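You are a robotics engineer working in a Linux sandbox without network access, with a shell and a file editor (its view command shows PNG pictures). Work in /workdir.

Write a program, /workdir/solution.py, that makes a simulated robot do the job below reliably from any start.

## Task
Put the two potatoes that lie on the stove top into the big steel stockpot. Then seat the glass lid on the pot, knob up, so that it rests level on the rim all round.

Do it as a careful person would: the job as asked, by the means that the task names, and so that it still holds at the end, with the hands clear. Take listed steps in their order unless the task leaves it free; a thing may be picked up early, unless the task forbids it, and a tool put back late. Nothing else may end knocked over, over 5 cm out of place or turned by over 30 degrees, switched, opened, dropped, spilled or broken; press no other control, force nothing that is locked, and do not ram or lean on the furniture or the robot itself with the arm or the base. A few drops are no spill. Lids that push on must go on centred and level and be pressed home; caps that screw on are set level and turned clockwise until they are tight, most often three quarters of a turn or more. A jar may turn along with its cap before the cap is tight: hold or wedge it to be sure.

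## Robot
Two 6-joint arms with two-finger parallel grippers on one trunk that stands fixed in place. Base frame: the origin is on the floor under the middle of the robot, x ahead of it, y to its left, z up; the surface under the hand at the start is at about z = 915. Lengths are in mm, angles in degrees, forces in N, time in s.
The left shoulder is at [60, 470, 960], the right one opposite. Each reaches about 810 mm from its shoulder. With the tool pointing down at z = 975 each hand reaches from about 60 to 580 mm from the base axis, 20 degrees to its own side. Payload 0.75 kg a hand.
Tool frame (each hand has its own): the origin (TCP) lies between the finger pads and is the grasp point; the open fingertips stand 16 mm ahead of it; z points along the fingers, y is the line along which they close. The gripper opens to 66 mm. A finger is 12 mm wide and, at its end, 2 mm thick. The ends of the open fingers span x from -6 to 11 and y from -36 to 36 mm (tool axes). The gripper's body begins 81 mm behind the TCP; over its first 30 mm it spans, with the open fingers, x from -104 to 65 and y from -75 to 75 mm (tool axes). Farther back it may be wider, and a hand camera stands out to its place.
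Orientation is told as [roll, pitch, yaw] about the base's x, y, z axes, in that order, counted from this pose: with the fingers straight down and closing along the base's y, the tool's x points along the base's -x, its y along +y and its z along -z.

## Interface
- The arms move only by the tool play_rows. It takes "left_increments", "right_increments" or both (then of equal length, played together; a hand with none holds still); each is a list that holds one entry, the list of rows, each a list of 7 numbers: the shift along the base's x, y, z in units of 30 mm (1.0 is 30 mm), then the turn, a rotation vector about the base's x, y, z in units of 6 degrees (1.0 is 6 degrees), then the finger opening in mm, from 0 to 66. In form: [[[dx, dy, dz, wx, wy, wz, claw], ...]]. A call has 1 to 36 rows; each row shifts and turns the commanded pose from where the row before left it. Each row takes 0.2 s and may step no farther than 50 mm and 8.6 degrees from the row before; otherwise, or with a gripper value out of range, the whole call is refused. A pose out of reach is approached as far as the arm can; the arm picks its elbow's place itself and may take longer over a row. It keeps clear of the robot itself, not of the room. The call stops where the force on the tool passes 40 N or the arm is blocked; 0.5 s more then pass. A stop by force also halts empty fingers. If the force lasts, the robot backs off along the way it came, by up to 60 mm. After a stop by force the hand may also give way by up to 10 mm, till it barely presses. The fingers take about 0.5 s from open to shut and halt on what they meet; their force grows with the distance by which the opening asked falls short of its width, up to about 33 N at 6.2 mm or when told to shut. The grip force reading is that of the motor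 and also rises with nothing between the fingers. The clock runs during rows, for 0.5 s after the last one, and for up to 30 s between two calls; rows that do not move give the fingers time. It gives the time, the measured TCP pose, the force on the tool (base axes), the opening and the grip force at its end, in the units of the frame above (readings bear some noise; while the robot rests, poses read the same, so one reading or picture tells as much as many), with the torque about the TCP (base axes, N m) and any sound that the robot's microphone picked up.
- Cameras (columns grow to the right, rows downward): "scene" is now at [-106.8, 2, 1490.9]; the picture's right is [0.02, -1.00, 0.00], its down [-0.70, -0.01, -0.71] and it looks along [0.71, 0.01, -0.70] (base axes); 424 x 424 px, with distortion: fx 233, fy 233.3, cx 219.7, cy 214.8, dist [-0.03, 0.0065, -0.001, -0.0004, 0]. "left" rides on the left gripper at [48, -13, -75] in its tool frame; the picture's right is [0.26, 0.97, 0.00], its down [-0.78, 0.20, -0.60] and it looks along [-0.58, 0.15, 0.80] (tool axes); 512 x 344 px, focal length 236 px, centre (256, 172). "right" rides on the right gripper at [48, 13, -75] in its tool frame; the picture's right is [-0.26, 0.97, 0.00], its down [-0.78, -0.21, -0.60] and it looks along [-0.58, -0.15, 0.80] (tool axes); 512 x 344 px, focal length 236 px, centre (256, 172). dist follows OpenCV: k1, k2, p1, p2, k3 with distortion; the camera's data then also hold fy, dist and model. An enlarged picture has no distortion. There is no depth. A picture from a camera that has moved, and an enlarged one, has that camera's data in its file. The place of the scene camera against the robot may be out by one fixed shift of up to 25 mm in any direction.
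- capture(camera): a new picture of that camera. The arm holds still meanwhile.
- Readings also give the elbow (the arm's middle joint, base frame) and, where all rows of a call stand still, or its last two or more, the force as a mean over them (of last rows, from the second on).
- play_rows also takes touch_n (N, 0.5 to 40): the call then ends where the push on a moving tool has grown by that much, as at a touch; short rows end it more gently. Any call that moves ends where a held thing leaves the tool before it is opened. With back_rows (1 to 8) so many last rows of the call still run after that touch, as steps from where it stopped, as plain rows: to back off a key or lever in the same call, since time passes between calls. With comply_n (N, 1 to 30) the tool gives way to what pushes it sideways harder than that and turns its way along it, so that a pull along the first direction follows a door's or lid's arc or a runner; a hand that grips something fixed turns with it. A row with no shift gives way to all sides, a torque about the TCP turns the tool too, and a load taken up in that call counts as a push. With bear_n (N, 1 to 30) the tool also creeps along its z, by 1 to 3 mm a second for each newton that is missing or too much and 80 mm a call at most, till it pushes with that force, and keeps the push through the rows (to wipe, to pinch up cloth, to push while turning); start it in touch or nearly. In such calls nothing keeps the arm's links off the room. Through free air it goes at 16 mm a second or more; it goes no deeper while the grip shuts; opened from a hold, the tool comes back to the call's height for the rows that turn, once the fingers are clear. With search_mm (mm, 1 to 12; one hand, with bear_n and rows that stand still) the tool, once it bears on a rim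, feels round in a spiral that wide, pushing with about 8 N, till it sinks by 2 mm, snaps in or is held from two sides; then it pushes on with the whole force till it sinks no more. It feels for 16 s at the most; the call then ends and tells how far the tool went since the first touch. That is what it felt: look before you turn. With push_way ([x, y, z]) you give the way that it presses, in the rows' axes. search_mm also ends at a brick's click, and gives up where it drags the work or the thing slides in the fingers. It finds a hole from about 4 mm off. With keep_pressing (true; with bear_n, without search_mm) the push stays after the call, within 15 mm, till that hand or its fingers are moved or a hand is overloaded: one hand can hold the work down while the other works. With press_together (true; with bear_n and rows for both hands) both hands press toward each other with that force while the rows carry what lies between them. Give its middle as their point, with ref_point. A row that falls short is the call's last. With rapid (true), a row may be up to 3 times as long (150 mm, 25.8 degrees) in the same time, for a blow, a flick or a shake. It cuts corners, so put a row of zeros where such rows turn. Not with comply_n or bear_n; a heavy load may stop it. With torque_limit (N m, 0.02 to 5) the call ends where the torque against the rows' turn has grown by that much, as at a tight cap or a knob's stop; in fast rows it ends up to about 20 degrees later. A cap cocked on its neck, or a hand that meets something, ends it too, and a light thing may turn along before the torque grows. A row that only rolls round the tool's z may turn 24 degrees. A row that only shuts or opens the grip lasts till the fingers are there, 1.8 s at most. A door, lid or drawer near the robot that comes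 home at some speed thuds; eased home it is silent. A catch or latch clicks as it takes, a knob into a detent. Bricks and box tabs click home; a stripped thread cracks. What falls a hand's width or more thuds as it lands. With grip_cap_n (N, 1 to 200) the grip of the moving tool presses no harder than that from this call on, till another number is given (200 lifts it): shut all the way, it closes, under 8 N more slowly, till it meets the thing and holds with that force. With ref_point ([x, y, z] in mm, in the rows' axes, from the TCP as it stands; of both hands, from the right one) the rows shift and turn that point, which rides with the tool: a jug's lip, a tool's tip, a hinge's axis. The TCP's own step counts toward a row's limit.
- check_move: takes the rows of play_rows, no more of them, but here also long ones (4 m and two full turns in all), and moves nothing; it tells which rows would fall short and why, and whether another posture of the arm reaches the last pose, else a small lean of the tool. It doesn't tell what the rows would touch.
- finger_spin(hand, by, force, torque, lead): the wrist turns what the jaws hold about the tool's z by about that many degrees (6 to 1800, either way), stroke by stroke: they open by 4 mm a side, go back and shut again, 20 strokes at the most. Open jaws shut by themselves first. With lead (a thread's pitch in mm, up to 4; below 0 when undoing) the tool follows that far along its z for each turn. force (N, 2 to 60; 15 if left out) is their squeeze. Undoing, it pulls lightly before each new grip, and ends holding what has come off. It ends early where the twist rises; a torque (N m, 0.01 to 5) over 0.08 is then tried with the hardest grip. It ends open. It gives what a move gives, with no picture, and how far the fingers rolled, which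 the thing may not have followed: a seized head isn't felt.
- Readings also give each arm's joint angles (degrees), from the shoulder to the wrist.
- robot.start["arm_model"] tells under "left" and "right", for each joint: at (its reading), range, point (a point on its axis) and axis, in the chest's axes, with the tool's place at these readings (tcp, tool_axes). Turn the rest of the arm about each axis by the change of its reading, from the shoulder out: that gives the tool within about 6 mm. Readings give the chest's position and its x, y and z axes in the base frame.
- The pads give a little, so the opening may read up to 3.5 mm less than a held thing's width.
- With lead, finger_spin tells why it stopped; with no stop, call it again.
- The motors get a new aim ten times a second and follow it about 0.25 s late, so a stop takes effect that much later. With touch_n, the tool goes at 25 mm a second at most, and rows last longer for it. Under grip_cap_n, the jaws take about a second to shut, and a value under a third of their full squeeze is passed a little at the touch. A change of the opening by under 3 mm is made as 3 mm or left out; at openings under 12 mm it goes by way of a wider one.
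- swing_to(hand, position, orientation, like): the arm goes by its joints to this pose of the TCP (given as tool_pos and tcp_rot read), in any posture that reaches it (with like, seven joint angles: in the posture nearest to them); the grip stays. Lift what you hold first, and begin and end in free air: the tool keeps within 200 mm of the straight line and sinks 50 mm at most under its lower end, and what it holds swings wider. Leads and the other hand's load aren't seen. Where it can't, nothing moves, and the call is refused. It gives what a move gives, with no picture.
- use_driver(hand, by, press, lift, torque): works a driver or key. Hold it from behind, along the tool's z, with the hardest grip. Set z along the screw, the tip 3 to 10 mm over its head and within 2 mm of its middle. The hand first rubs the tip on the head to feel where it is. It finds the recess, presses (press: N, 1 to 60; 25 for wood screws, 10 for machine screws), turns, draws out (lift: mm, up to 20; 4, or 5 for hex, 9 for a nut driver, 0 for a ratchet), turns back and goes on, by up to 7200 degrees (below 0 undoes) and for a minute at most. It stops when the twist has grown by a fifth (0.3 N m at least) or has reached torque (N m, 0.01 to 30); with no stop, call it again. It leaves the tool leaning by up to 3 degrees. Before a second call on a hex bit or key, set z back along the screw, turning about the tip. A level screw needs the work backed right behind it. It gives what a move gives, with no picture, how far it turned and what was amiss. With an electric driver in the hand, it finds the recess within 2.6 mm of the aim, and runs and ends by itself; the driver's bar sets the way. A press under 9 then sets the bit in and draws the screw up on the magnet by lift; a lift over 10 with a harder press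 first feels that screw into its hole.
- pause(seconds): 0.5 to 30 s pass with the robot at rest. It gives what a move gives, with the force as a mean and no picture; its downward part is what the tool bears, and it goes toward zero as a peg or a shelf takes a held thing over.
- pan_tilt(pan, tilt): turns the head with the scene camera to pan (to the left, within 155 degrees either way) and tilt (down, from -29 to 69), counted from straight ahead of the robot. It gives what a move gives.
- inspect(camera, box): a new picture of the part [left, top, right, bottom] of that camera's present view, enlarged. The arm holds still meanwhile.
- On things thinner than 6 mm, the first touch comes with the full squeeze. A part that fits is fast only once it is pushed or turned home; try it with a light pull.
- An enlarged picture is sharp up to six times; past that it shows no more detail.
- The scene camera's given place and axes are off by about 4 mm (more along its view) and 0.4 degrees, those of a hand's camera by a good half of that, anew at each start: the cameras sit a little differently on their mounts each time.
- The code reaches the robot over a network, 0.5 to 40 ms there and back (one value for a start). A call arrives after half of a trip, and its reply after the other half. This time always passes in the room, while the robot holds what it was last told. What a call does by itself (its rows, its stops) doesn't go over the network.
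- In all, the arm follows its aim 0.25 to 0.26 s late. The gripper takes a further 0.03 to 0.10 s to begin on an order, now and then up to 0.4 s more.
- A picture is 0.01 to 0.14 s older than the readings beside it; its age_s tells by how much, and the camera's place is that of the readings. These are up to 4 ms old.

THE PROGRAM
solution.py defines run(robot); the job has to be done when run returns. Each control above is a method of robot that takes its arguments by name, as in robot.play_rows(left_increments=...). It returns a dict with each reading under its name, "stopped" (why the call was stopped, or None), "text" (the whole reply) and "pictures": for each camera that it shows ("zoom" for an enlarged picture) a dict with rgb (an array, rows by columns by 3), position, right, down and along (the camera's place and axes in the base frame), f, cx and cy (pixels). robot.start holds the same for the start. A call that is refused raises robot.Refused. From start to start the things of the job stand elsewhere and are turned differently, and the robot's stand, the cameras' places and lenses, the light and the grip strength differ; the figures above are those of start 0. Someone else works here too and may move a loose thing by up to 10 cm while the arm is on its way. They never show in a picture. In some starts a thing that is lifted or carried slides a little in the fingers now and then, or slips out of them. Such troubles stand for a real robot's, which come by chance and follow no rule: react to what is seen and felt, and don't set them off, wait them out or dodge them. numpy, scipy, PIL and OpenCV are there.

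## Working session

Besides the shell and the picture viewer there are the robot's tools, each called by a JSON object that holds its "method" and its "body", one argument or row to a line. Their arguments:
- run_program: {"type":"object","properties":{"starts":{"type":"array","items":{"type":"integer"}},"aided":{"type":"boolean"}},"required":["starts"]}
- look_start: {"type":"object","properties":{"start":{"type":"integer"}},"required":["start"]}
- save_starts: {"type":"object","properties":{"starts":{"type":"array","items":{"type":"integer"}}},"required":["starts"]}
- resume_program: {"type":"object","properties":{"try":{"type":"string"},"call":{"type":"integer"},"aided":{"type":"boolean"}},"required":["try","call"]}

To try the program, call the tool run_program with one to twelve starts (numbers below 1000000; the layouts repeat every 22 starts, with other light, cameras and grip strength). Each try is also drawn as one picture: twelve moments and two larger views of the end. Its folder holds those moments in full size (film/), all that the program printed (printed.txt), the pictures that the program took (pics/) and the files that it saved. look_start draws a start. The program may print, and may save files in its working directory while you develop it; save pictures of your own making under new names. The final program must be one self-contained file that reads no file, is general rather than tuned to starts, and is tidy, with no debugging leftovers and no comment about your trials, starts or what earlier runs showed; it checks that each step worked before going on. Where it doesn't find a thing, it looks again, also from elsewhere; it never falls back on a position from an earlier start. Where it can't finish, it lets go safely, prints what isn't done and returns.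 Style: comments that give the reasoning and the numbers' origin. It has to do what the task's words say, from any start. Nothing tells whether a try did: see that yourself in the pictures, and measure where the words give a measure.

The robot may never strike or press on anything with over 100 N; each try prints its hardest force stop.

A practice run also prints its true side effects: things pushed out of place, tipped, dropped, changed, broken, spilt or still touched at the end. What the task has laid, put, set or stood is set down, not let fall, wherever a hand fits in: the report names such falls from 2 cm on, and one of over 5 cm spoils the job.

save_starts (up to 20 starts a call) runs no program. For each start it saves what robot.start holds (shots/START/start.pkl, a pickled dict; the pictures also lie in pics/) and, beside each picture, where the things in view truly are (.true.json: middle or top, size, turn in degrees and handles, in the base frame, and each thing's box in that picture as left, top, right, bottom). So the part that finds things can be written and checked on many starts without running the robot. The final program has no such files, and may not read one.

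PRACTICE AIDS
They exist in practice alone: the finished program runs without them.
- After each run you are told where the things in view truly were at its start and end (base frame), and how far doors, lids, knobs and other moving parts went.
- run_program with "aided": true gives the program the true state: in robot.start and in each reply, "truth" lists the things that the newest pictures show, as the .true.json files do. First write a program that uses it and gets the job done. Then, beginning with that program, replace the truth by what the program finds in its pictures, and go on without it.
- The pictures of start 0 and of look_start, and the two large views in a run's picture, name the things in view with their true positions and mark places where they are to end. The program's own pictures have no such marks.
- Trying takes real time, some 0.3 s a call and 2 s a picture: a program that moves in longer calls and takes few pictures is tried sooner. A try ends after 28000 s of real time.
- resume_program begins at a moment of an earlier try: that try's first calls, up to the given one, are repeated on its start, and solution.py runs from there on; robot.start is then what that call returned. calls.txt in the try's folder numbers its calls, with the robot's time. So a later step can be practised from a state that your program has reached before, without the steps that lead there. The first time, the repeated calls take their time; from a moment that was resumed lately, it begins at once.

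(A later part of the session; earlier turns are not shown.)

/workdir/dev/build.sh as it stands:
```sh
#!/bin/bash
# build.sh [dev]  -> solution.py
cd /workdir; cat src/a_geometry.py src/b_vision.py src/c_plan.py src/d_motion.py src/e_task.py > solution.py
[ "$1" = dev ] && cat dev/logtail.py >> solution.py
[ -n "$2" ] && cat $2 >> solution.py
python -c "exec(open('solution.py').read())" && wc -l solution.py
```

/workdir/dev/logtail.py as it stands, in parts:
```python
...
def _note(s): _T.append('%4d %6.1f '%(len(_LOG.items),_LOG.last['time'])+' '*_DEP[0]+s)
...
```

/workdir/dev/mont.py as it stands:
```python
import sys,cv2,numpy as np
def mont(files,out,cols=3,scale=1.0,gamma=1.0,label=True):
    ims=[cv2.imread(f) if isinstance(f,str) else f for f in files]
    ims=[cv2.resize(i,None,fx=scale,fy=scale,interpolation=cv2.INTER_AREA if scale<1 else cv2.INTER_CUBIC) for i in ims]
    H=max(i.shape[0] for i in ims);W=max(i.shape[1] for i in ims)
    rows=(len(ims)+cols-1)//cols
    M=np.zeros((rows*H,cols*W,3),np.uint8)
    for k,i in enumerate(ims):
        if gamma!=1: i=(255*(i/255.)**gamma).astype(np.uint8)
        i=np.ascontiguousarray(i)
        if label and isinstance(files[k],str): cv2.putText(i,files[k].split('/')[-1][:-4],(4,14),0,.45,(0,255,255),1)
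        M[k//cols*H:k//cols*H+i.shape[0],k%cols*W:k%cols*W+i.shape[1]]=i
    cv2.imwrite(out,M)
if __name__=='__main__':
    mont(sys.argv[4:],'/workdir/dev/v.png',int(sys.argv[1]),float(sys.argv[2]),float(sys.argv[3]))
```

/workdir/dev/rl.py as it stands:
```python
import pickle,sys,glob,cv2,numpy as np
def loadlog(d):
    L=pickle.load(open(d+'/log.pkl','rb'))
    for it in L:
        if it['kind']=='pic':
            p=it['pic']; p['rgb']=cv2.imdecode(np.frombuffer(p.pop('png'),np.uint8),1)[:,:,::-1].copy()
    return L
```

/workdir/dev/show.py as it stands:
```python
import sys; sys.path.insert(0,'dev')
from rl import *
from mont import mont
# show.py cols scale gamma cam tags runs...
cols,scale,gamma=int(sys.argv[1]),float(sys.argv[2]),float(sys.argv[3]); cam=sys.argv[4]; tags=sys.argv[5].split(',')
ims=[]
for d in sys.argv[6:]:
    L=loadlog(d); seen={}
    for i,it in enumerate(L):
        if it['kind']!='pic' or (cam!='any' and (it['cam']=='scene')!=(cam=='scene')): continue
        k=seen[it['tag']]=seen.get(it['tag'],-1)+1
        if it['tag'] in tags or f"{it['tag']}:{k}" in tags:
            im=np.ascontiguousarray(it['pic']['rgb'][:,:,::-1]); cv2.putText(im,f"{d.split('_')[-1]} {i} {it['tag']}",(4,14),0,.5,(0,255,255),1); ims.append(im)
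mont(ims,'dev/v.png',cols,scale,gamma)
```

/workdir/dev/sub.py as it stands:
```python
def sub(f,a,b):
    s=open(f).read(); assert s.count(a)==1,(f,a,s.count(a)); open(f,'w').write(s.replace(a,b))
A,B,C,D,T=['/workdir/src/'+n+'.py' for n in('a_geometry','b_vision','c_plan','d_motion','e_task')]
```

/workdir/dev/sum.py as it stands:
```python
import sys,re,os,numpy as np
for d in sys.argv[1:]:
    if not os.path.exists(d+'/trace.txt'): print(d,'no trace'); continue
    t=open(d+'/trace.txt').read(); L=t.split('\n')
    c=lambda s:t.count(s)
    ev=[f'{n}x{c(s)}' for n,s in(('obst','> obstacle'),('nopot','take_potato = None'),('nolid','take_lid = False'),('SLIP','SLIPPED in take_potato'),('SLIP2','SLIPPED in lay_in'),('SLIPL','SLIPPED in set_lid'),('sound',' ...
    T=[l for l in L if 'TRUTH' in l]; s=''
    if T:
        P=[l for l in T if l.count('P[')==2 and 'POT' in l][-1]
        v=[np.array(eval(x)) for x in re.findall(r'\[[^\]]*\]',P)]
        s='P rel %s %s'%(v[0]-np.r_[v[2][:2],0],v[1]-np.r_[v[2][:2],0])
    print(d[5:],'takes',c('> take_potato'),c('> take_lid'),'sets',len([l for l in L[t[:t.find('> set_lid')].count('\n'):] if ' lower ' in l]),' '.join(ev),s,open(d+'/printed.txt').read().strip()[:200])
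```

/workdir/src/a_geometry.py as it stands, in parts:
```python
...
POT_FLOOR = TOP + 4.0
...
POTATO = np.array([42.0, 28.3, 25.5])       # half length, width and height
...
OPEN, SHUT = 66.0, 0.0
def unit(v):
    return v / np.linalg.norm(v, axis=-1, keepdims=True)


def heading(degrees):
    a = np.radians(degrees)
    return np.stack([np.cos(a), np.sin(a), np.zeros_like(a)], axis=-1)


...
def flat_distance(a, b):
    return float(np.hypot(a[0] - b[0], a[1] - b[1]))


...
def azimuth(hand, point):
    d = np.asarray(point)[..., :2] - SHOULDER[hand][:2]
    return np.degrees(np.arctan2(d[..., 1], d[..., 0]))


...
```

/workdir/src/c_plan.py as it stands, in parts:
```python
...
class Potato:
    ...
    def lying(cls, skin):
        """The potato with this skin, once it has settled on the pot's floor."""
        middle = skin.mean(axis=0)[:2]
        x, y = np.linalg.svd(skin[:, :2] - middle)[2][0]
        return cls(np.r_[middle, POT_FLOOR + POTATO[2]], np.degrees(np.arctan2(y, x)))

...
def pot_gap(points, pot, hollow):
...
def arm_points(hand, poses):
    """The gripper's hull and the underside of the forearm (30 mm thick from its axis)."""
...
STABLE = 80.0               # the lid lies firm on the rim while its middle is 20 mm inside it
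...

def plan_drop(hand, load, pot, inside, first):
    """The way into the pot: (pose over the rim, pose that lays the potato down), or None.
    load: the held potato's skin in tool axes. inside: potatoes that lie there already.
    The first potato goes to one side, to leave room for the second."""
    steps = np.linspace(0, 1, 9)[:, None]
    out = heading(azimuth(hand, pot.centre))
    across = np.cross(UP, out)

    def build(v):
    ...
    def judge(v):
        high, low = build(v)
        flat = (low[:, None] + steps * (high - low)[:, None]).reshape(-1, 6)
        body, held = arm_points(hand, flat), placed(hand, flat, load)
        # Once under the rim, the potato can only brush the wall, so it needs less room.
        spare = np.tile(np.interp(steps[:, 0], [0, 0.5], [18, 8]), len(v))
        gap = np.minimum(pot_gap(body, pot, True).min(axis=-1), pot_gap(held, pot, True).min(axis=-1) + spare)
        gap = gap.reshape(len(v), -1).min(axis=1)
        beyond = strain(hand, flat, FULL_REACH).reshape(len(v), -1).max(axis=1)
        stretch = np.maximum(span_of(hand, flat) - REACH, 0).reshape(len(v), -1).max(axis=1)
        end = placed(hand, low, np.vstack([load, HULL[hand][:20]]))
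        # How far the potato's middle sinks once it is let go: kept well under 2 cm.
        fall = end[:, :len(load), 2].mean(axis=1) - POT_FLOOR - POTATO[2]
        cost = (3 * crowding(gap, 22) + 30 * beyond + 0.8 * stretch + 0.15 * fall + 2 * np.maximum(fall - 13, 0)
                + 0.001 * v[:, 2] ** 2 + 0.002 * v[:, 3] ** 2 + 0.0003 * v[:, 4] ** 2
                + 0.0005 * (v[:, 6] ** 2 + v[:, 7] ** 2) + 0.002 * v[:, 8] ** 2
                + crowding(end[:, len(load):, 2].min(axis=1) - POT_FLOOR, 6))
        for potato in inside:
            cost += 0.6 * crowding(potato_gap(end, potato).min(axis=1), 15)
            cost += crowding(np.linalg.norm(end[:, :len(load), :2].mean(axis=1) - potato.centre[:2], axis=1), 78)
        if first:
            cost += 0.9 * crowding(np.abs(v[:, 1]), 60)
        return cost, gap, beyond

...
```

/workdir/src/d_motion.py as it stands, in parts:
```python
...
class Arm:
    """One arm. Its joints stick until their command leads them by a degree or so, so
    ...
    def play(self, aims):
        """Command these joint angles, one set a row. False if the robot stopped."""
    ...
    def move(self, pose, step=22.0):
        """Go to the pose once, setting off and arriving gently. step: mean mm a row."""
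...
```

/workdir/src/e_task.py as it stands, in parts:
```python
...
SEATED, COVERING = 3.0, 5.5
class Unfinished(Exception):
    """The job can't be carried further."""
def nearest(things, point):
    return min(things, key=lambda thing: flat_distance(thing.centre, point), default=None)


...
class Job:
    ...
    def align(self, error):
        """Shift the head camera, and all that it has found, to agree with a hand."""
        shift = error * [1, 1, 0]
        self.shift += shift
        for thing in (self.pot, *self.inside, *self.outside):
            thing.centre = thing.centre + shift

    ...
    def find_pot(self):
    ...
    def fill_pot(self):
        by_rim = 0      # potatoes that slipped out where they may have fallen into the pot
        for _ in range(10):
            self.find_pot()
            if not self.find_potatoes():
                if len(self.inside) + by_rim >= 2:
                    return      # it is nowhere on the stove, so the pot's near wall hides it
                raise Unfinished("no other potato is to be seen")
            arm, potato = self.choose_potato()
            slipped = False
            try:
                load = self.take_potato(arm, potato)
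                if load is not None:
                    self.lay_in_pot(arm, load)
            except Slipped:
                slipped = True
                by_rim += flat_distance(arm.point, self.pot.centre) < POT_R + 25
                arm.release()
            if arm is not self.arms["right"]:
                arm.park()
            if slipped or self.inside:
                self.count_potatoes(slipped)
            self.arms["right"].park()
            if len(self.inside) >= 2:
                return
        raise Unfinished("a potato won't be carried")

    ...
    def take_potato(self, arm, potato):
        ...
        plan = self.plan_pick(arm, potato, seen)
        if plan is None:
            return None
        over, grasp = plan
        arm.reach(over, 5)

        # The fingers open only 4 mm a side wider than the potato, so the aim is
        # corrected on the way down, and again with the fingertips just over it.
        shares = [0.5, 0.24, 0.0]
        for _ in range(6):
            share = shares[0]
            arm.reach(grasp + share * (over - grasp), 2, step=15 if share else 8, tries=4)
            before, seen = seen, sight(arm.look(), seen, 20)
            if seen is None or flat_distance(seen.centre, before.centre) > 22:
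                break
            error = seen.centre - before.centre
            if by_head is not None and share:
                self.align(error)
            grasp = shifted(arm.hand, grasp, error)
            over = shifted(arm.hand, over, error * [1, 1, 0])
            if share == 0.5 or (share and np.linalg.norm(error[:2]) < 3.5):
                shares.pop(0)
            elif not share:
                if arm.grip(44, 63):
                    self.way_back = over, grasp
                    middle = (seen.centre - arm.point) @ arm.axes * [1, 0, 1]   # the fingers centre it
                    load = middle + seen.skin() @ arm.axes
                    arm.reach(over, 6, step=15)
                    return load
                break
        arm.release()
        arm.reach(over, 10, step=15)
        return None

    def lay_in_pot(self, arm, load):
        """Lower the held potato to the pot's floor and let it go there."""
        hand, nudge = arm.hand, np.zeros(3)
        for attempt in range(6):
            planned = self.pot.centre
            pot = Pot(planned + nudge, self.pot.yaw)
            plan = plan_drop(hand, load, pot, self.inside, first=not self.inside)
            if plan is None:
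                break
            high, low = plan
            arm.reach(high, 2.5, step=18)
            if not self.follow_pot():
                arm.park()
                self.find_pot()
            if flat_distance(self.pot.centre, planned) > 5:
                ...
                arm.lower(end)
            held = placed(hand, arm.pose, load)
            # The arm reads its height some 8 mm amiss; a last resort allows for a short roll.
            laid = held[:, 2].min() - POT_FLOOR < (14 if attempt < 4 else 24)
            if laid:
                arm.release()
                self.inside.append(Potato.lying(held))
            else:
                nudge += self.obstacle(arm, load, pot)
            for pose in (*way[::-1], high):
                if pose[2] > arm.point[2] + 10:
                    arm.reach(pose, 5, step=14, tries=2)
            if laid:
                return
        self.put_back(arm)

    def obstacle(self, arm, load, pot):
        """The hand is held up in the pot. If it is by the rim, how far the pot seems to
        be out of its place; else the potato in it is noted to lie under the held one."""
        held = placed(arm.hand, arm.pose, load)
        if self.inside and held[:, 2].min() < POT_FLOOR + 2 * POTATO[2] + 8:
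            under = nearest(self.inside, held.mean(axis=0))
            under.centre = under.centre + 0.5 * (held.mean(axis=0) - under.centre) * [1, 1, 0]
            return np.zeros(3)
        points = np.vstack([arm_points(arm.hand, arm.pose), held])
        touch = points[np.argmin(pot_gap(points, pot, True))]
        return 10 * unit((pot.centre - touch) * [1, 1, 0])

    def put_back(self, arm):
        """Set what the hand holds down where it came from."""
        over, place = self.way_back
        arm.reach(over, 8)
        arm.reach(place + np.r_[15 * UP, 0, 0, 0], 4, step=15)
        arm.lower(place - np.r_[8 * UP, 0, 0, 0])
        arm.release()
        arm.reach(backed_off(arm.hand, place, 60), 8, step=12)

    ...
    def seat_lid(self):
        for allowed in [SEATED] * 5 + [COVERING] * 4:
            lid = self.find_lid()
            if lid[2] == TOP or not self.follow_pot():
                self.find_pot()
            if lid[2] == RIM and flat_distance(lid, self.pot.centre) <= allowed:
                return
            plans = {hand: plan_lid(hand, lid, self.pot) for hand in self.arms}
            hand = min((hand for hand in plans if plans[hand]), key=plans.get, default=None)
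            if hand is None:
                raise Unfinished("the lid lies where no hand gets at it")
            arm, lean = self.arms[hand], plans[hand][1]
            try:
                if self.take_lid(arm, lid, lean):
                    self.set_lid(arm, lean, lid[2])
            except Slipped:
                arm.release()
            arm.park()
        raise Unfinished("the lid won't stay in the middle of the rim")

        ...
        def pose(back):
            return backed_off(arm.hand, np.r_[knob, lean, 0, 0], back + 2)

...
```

View /workdir/dev/v.png

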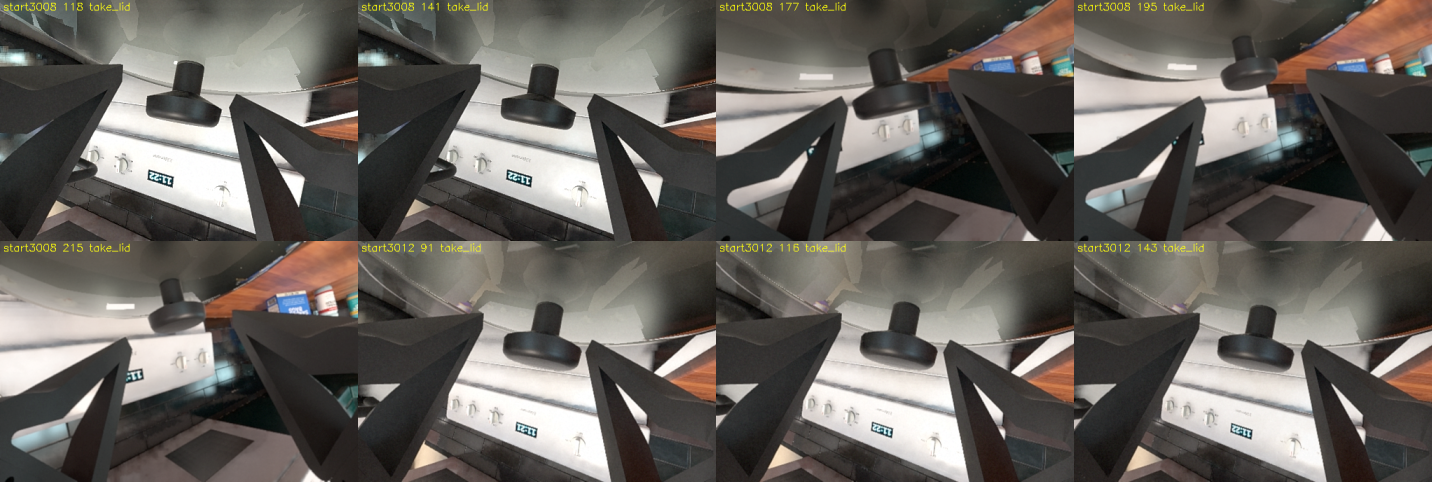

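```bash
cd /workdir; python dev/show.py 4 0.7 0.8 hand at_high:0,at_high:1 runs/017_start300[1-8]; sed -n '/> lay_in_pot/,/> count_potatoes/p' runs/017_start3005/trace.txt | cut -c1-190 | tail -62
```

```text
  38   33.3   fit_level = ([ 541.2  -78.8 1040. ], 0.94)
  38   33.3  follow_pot = True
  39   34.7  lower r [ 549.4  -35.2 1066.3   42.2   26.2   35.7] -> False off [ 0.9 -2.2  6.5] op 51.2
  40   36.2  lower r [ 550.1  -31.  1029.8   39.1   26.2   35.7] -> False off [-0.7  0.4 -2.1] op 51.2
  41   37.5  lower r [550.7 -26.8 993.4  36.1  26.2  35.7] -> False off [ 1.1 -0.2 -0.6] op 51.2
  42   38.8  lower r [551.4 -22.5 957.   33.   26.2  35.7] -> False off [ 0.9 -1.9  8. ] op 51.2
  44   40.6  lower r [551.4 -22.5 944.7  33.   26.2  35.7] -> True off [ 3.8 -0.7 19.4] op 50.7
  45   41.7  release = None
  46   42.9  reach r [550.7 -26.8 993.4  36.1  26.2  35.7] -> True off [-1.3  0.1  4.3] op 65.6
  48   44.7  reach r [ 550.1  -31.  1029.8   39.1   26.2   35.7] -> False off [ 0.3 -0.4 -7.9] op 65.6
  50   46.7  reach r [ 549.4  -35.2 1066.3   42.2   26.2   35.7] -> True off [ 0.4 -0.6  0.1] op 65.6
  51   47.8  reach r [ 548.7  -39.5 1102.7   45.2   26.2   35.7] -> True off [-1.2  0.8 -0.3] op 65.6
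  51   47.8 > count_potatoes (, False)
  78   74.6 > lay_in_pot (, right, ..)
  78   74.6  plan_drop = ([ 573.4  -59.3 1107.5   48.6  -19.8  -45. ], [600.5 -72.4 967.8  35.2 -19.8 -45. ])
  84   83.7  reach r [ 573.4  -59.3 1107.5   48.6  -19.8  -45. ] -> True off [ 0.3 -0.5 -0.1] op 52.4
  85   83.7      TRUTH P[546, -18, 944] P[584, -44, 1103] POT[545, -77, 978] LID[591, 220, 940]
  85   83.7  > follow_pot ()
  86   83.7   fit_level = ([ 546.8  -78.  1040. ], 0.71)
  86   83.7  follow_pot = True
  87   85.1  lower r [ 580.2  -62.6 1072.6   45.2  -19.8  -45. ] -> False off [-2.2 -1.3 -3.5] op 52.4
  88   86.5  lower r [ 586.9  -65.9 1037.6   41.9  -19.8  -45. ] -> False off [-0.8 -1.1 -2. ] op 52.4
  89   87.8  lower r [ 593.7  -69.1 1002.7   38.6  -19.8  -45. ] -> False off [-0.9  0.2  1.8] op 52.4
  90   89.1  lower r [600.5 -72.4 967.8  35.2 -19.8 -45. ] -> False off [-1.6  3.2  0.4] op 51.9
  92   91.0  lower r [600.5 -72.4 949.5  35.2 -19.8 -45. ] -> True off [ 3.8  4.6 26.3] op 51.9
  92   91.0  > obstacle (, right, .., Pot([ 547.1  -78.2 1040. ] 90))
  92   91.0  obstacle = [0. 0. 0.]
  94   92.9  reach r [ 593.7  -69.1 1002.7   38.6  -19.8  -45. ] -> True off [-4.7 -0.9  0.5] op 51.9
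  95   94.0  reach r [ 586.9  -65.9 1037.6   41.9  -19.8  -45. ] -> True off [ 1.6 -0.1 -0.1] op 51.9
  97   96.0  reach r [ 580.2  -62.6 1072.6   45.2  -19.8  -45. ] -> False off [ 1.5  2.6 12.7] op 51.9
  98   97.0  reach r [ 573.4  -59.3 1107.5   48.6  -19.8  -45. ] -> True off [-1.3 -2.7  1.8] op 51.9
  98   97.0  plan_drop = ([ 532.4  -40.  1101.4   45.2   31.1  -21.2], [531.8 -33.  969.3  27.5  31.1 -21.2])
 102  104.1  reach r [ 532.4  -40.  1101.4   45.2   31.1  -21.2] -> True off [ 1.4 -0.5 -1. ] op 51.9
 103  104.1      TRUTH P[550, -17, 944] P[535, -14, 1077] POT[549, -75, 978] LID[591, 220, 940]
 103  104.1  > follow_pot ()
 104  104.1   fit_level = ([ 551.3  -76.9 1040. ], 0.88)
 104  104.1  follow_pot = True
 105  105.5  lower r [ 532.2  -38.2 1068.4   40.8   31.1  -21.2] -> False off [ 1.3 -1.9 -1.3] op 51.9
 106  106.8  lower r [ 532.1  -36.5 1035.4   36.4   31.1  -21.2] -> False off [-0.4 -0.3  2.9] op 51.9
 109  109.8  lower r [ 531.9  -34.7 1002.3   32.    31.1  -21.2] -> True off [-1.2  0.7 12.5] op 51.9
 109  109.8  > obstacle (, right, .., Pot([ 546.8  -78.  1040. ] 90))
 109  109.8  obstacle = [ 4.6 -8.9  0. ]
 111  111.4  reach r [ 532.1  -36.5 1035.4   36.4   31.1  -21.2] -> True off [-1.2 -0.2  1.9] op 51.9
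 112  112.5  reach r [ 532.2  -38.2 1068.4   40.8   31.1  -21.2] -> True off [-0.1 -1.1  1.8] op 51.9
 113  113.7  reach r [ 532.4  -40.  1101.4   45.2   31.1  -21.2] -> True off [-0.6  0.3  0.8] op 51.9
 113  113.7  plan_drop = ([ 598.6  -93.9 1104.8   46.5  -25.1   25. ], [ 594.2 -110.   958.9   28.2  -25.1   25. ])
 115  120.0  reach r [ 598.6  -93.9 1104.8   46.5  -25.1   25. ] -> True off [-0.2  1.   0.4] op 51.9
 116  120.0      TRUTH P[551, -17, 944] P[611, -76, 1102] POT[549, -75, 978] LID[591, 220, 940]
 116  120.0  > follow_pot ()
 117  120.0   fit_level = ([ 551.3  -77.2 1040. ], 0.74)
 117  120.0  follow_pot = True
 118  121.3  lower r [ 597.5  -97.9 1068.3   41.9  -25.1   25. ] -> False off [-0.9 -0.8 -1.4] op 51.9
 119  122.6  lower r [ 596.4 -102.  1031.9   37.3  -25.1   25. ] -> False off [-0.5 -1.4 -0.5] op 51.9
 120  124.0  lower r [ 595.3 -106.   995.4   32.8  -25.1   25. ] -> False off [-1.2  0.1 -0.5] op 51.9
 121  125.3  lower r [ 594.2 -110.   958.9   28.2  -25.1   25. ] -> False off [-1.6 -0.2  1.7] op 51.7
 124  128.0  lower r [ 594.2 -110.   946.8   28.2  -25.1   25. ] -> True off [ 2.5  0.3 10.5] op 51.3
 125  129.1  release = None
 127  131.0  reach r [ 595.3 -106.   995.4   32.8  -25.1   25. ] -> True off [-0.2  1.3 -2.6] op 66.0
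 128  132.3  reach r [ 596.4 -102.  1031.9   37.3  -25.1   25. ] -> True off [1.  1.3 3.3] op 66.0
 129  133.4  reach r [ 597.5  -97.9 1068.3   41.9  -25.1   25. ] -> True off [-0.4 -1.8 -0.5] op 66.0
 131  135.2  reach r [ 598.6  -93.9 1104.8   46.5  -25.1   25. ] -> False off [-1.1  0.4  7.3] op 66.0
 131  135.2 > count_potatoes (, False)
```

View /workdir/dev/v.png

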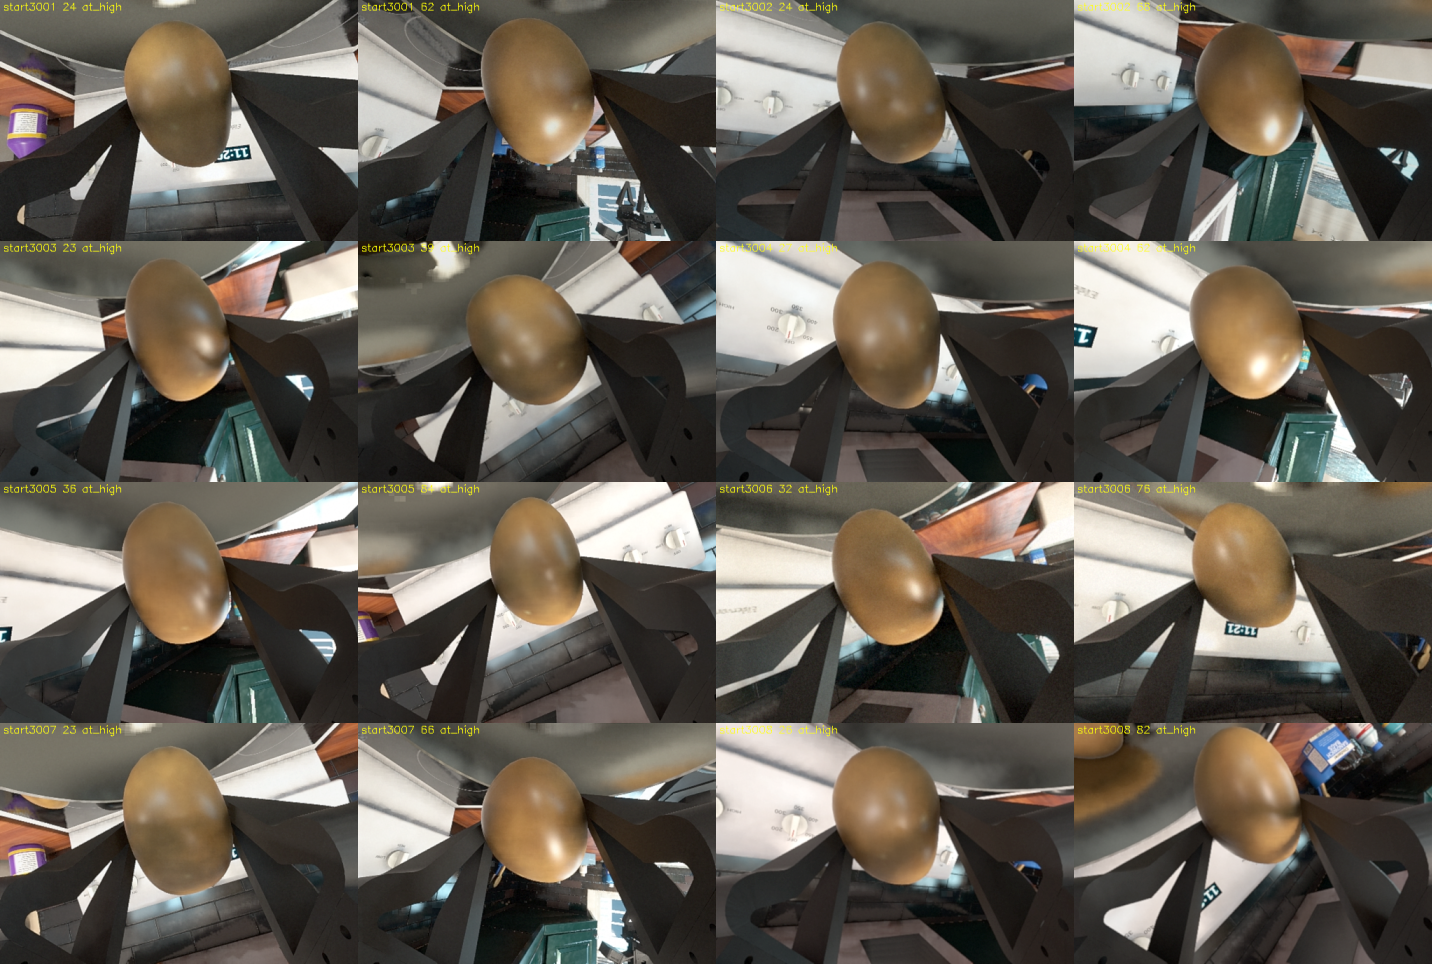

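```bash
cd /workdir; python - <<'E'
exec(open('dev/sub.py').read())
# head is re-aligned by the later looks only once the grasp has proved them
sub(T,'''        shares = [0.5, 0.24, 0.0]
''','''        shares, drift = [0.5, 0.24, 0.0], np.zeros(3)
''')
sub(T,'''            if by_head is not None and share:
                self.align(error)
''','''            if by_head is not None and share:
                drift += error      # the arm's, unless the potato turns out to be on the move
''')
sub(T,'''                    self.way_back = over, grasp
''','''                    self.way_back = over, grasp
                    self.align(drift)
''')
sub(T,'''        hand, nudge = arm.hand, np.zeros(3)
''','''        hand, nudge, shunned = arm.hand, np.zeros(3), list(self.inside)
''')
sub(T,'''plan_drop(hand, load, pot, self.inside, first=not self.inside)''','''plan_drop(hand, load, pot, shunned)''')
sub(T,'''            else:
                nudge += self.obstacle(arm, load, pot)
''','''            elif self.inside and held[:, 2].min() < POT_FLOOR + 2 * POTATO[2] + 8:
                # It has met the other potato, which so reaches farther this way than thought.
                other = self.inside[0]
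                shunned.append(Potato((other.centre + Potato.lying(held).centre) / 2, other.yaw))
            else:
                # It has met the rim, most likely where it was to pass nearest.
                points = np.vstack([arm_points(hand, arm.pose), held])
                touch = points[np.argmin(pot_gap(points, pot, hollow=True))]
                nudge += 10 * unit((pot.centre - touch) * [1, 1, 0])
''')
s=open(T).read(); a=s.index('    def obstacle('); b=s.index('    def put_back(')
open(T,'w').write(s[:a]+s[b:])
sub(C,'def plan_drop(hand, load, pot, inside, first):','def plan_drop(hand, load, pot, inside):')
sub(C,'        if first:\n','        if not inside:\n')
sub(T,'''        for _ in range(10):
            self.find_pot()''','''        for _ in range(14):
            self.find_pot()''')
sub(T,'[SEATED] * 5 + [COVERING] * 4','[SEATED] * 7 + [COVERING] * 7')
E
sed -i "s/('obst','> obstacle')/('drops','plan_drop =')/" dev/sum.py
cat > dev/tail_fault.py <<'E'
# fault injection, chosen by the pot's true x (aided runs only)
_reach=Arm.reach; _S={}
def _scenario():
    if 'n' not in _S:
        x=[t for t in _LOG.start['truth'] if t['name']=='stockpot'][0]['centre'][0]
        _S['n']=SCEN.get(int(round(x)),[]); _note('SCENARIO %s'%_S['n'])
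    return _S['n']
def _drop(arm):
    _note('INJECT drop at %s'%arm.point)
    held,arm.held=arm.held,None; arm.claw=OPEN; arm.play(np.array([arm.aim]*2)); arm.claw=SHUT; arm.held=held; arm.play(np.array([arm.aim]*4))
def _reach2(self,pose,*a,**k):
    q=_scenario(); who=_sys._getframe(1).f_code.co_name
    if q and self.held:
        kind=q[0]; pot=_JOB.pot.centre
        if kind=='lift' and who=='take_potato':
            q.pop(0); self.move(self.pose+0.35*(pose-self.pose)); _drop(self)
        elif kind=='skip' and who=='lay_in_pot': q.pop(0); q.insert(0,'wait')
        elif isinstance(kind,int) and who=='lay_in_pot':
            q.pop(0); p=pose.copy(); p[:2]=(pot-kind*heading(azimuth(self.hand,pot)))[:2]; _reach(self,p,5); _drop(self)
        elif kind=='abort' and who in('lay_in_pot',):
            q.pop(0); _reach(self,pose,*a,**k); raise Unfinished('injected')
        elif kind=='abortlid' and who=='set_lid' and flat_distance(self.point,pot)<120:
            q.pop(0); raise Unfinished('injected')
    elif q and q[0]=='wait' and not self.held: q.pop(0)
    return _reach(self,pose,*a,**k)
Arm.reach=_reach2
_init=Job.__init__
def _init2(self,robot):
    global _JOB,STABLE
    _JOB=self; _init(self,robot)
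    if 'relay' in _scenario(): STABLE=30.0
Job.__init__=_init2
SCEN={465:['lift','lift','skip',20], 593:[70,'skip'], 594:['skip',72], 500:[105], 447:['skip',115], 438:['abort'], 391:['abortlid'], 569:['relay'], 491:['relay'], 541:[170,'skip',150]}
E
dev/build.sh dev dev/tail_fault.py; python - <<'E'
for s,x in ((2011,465),(2003,593),(2005,594),(2013,500),(2017,447),(2020,438),(2019,391),(2008,569),(2007,491),(3008,541)): print(s%22,x)
E
```

```text
1430 solution.py
9 465
1 593
3 594
11 500
15 447
18 438
17 391
6 569
5 491
16 541
```

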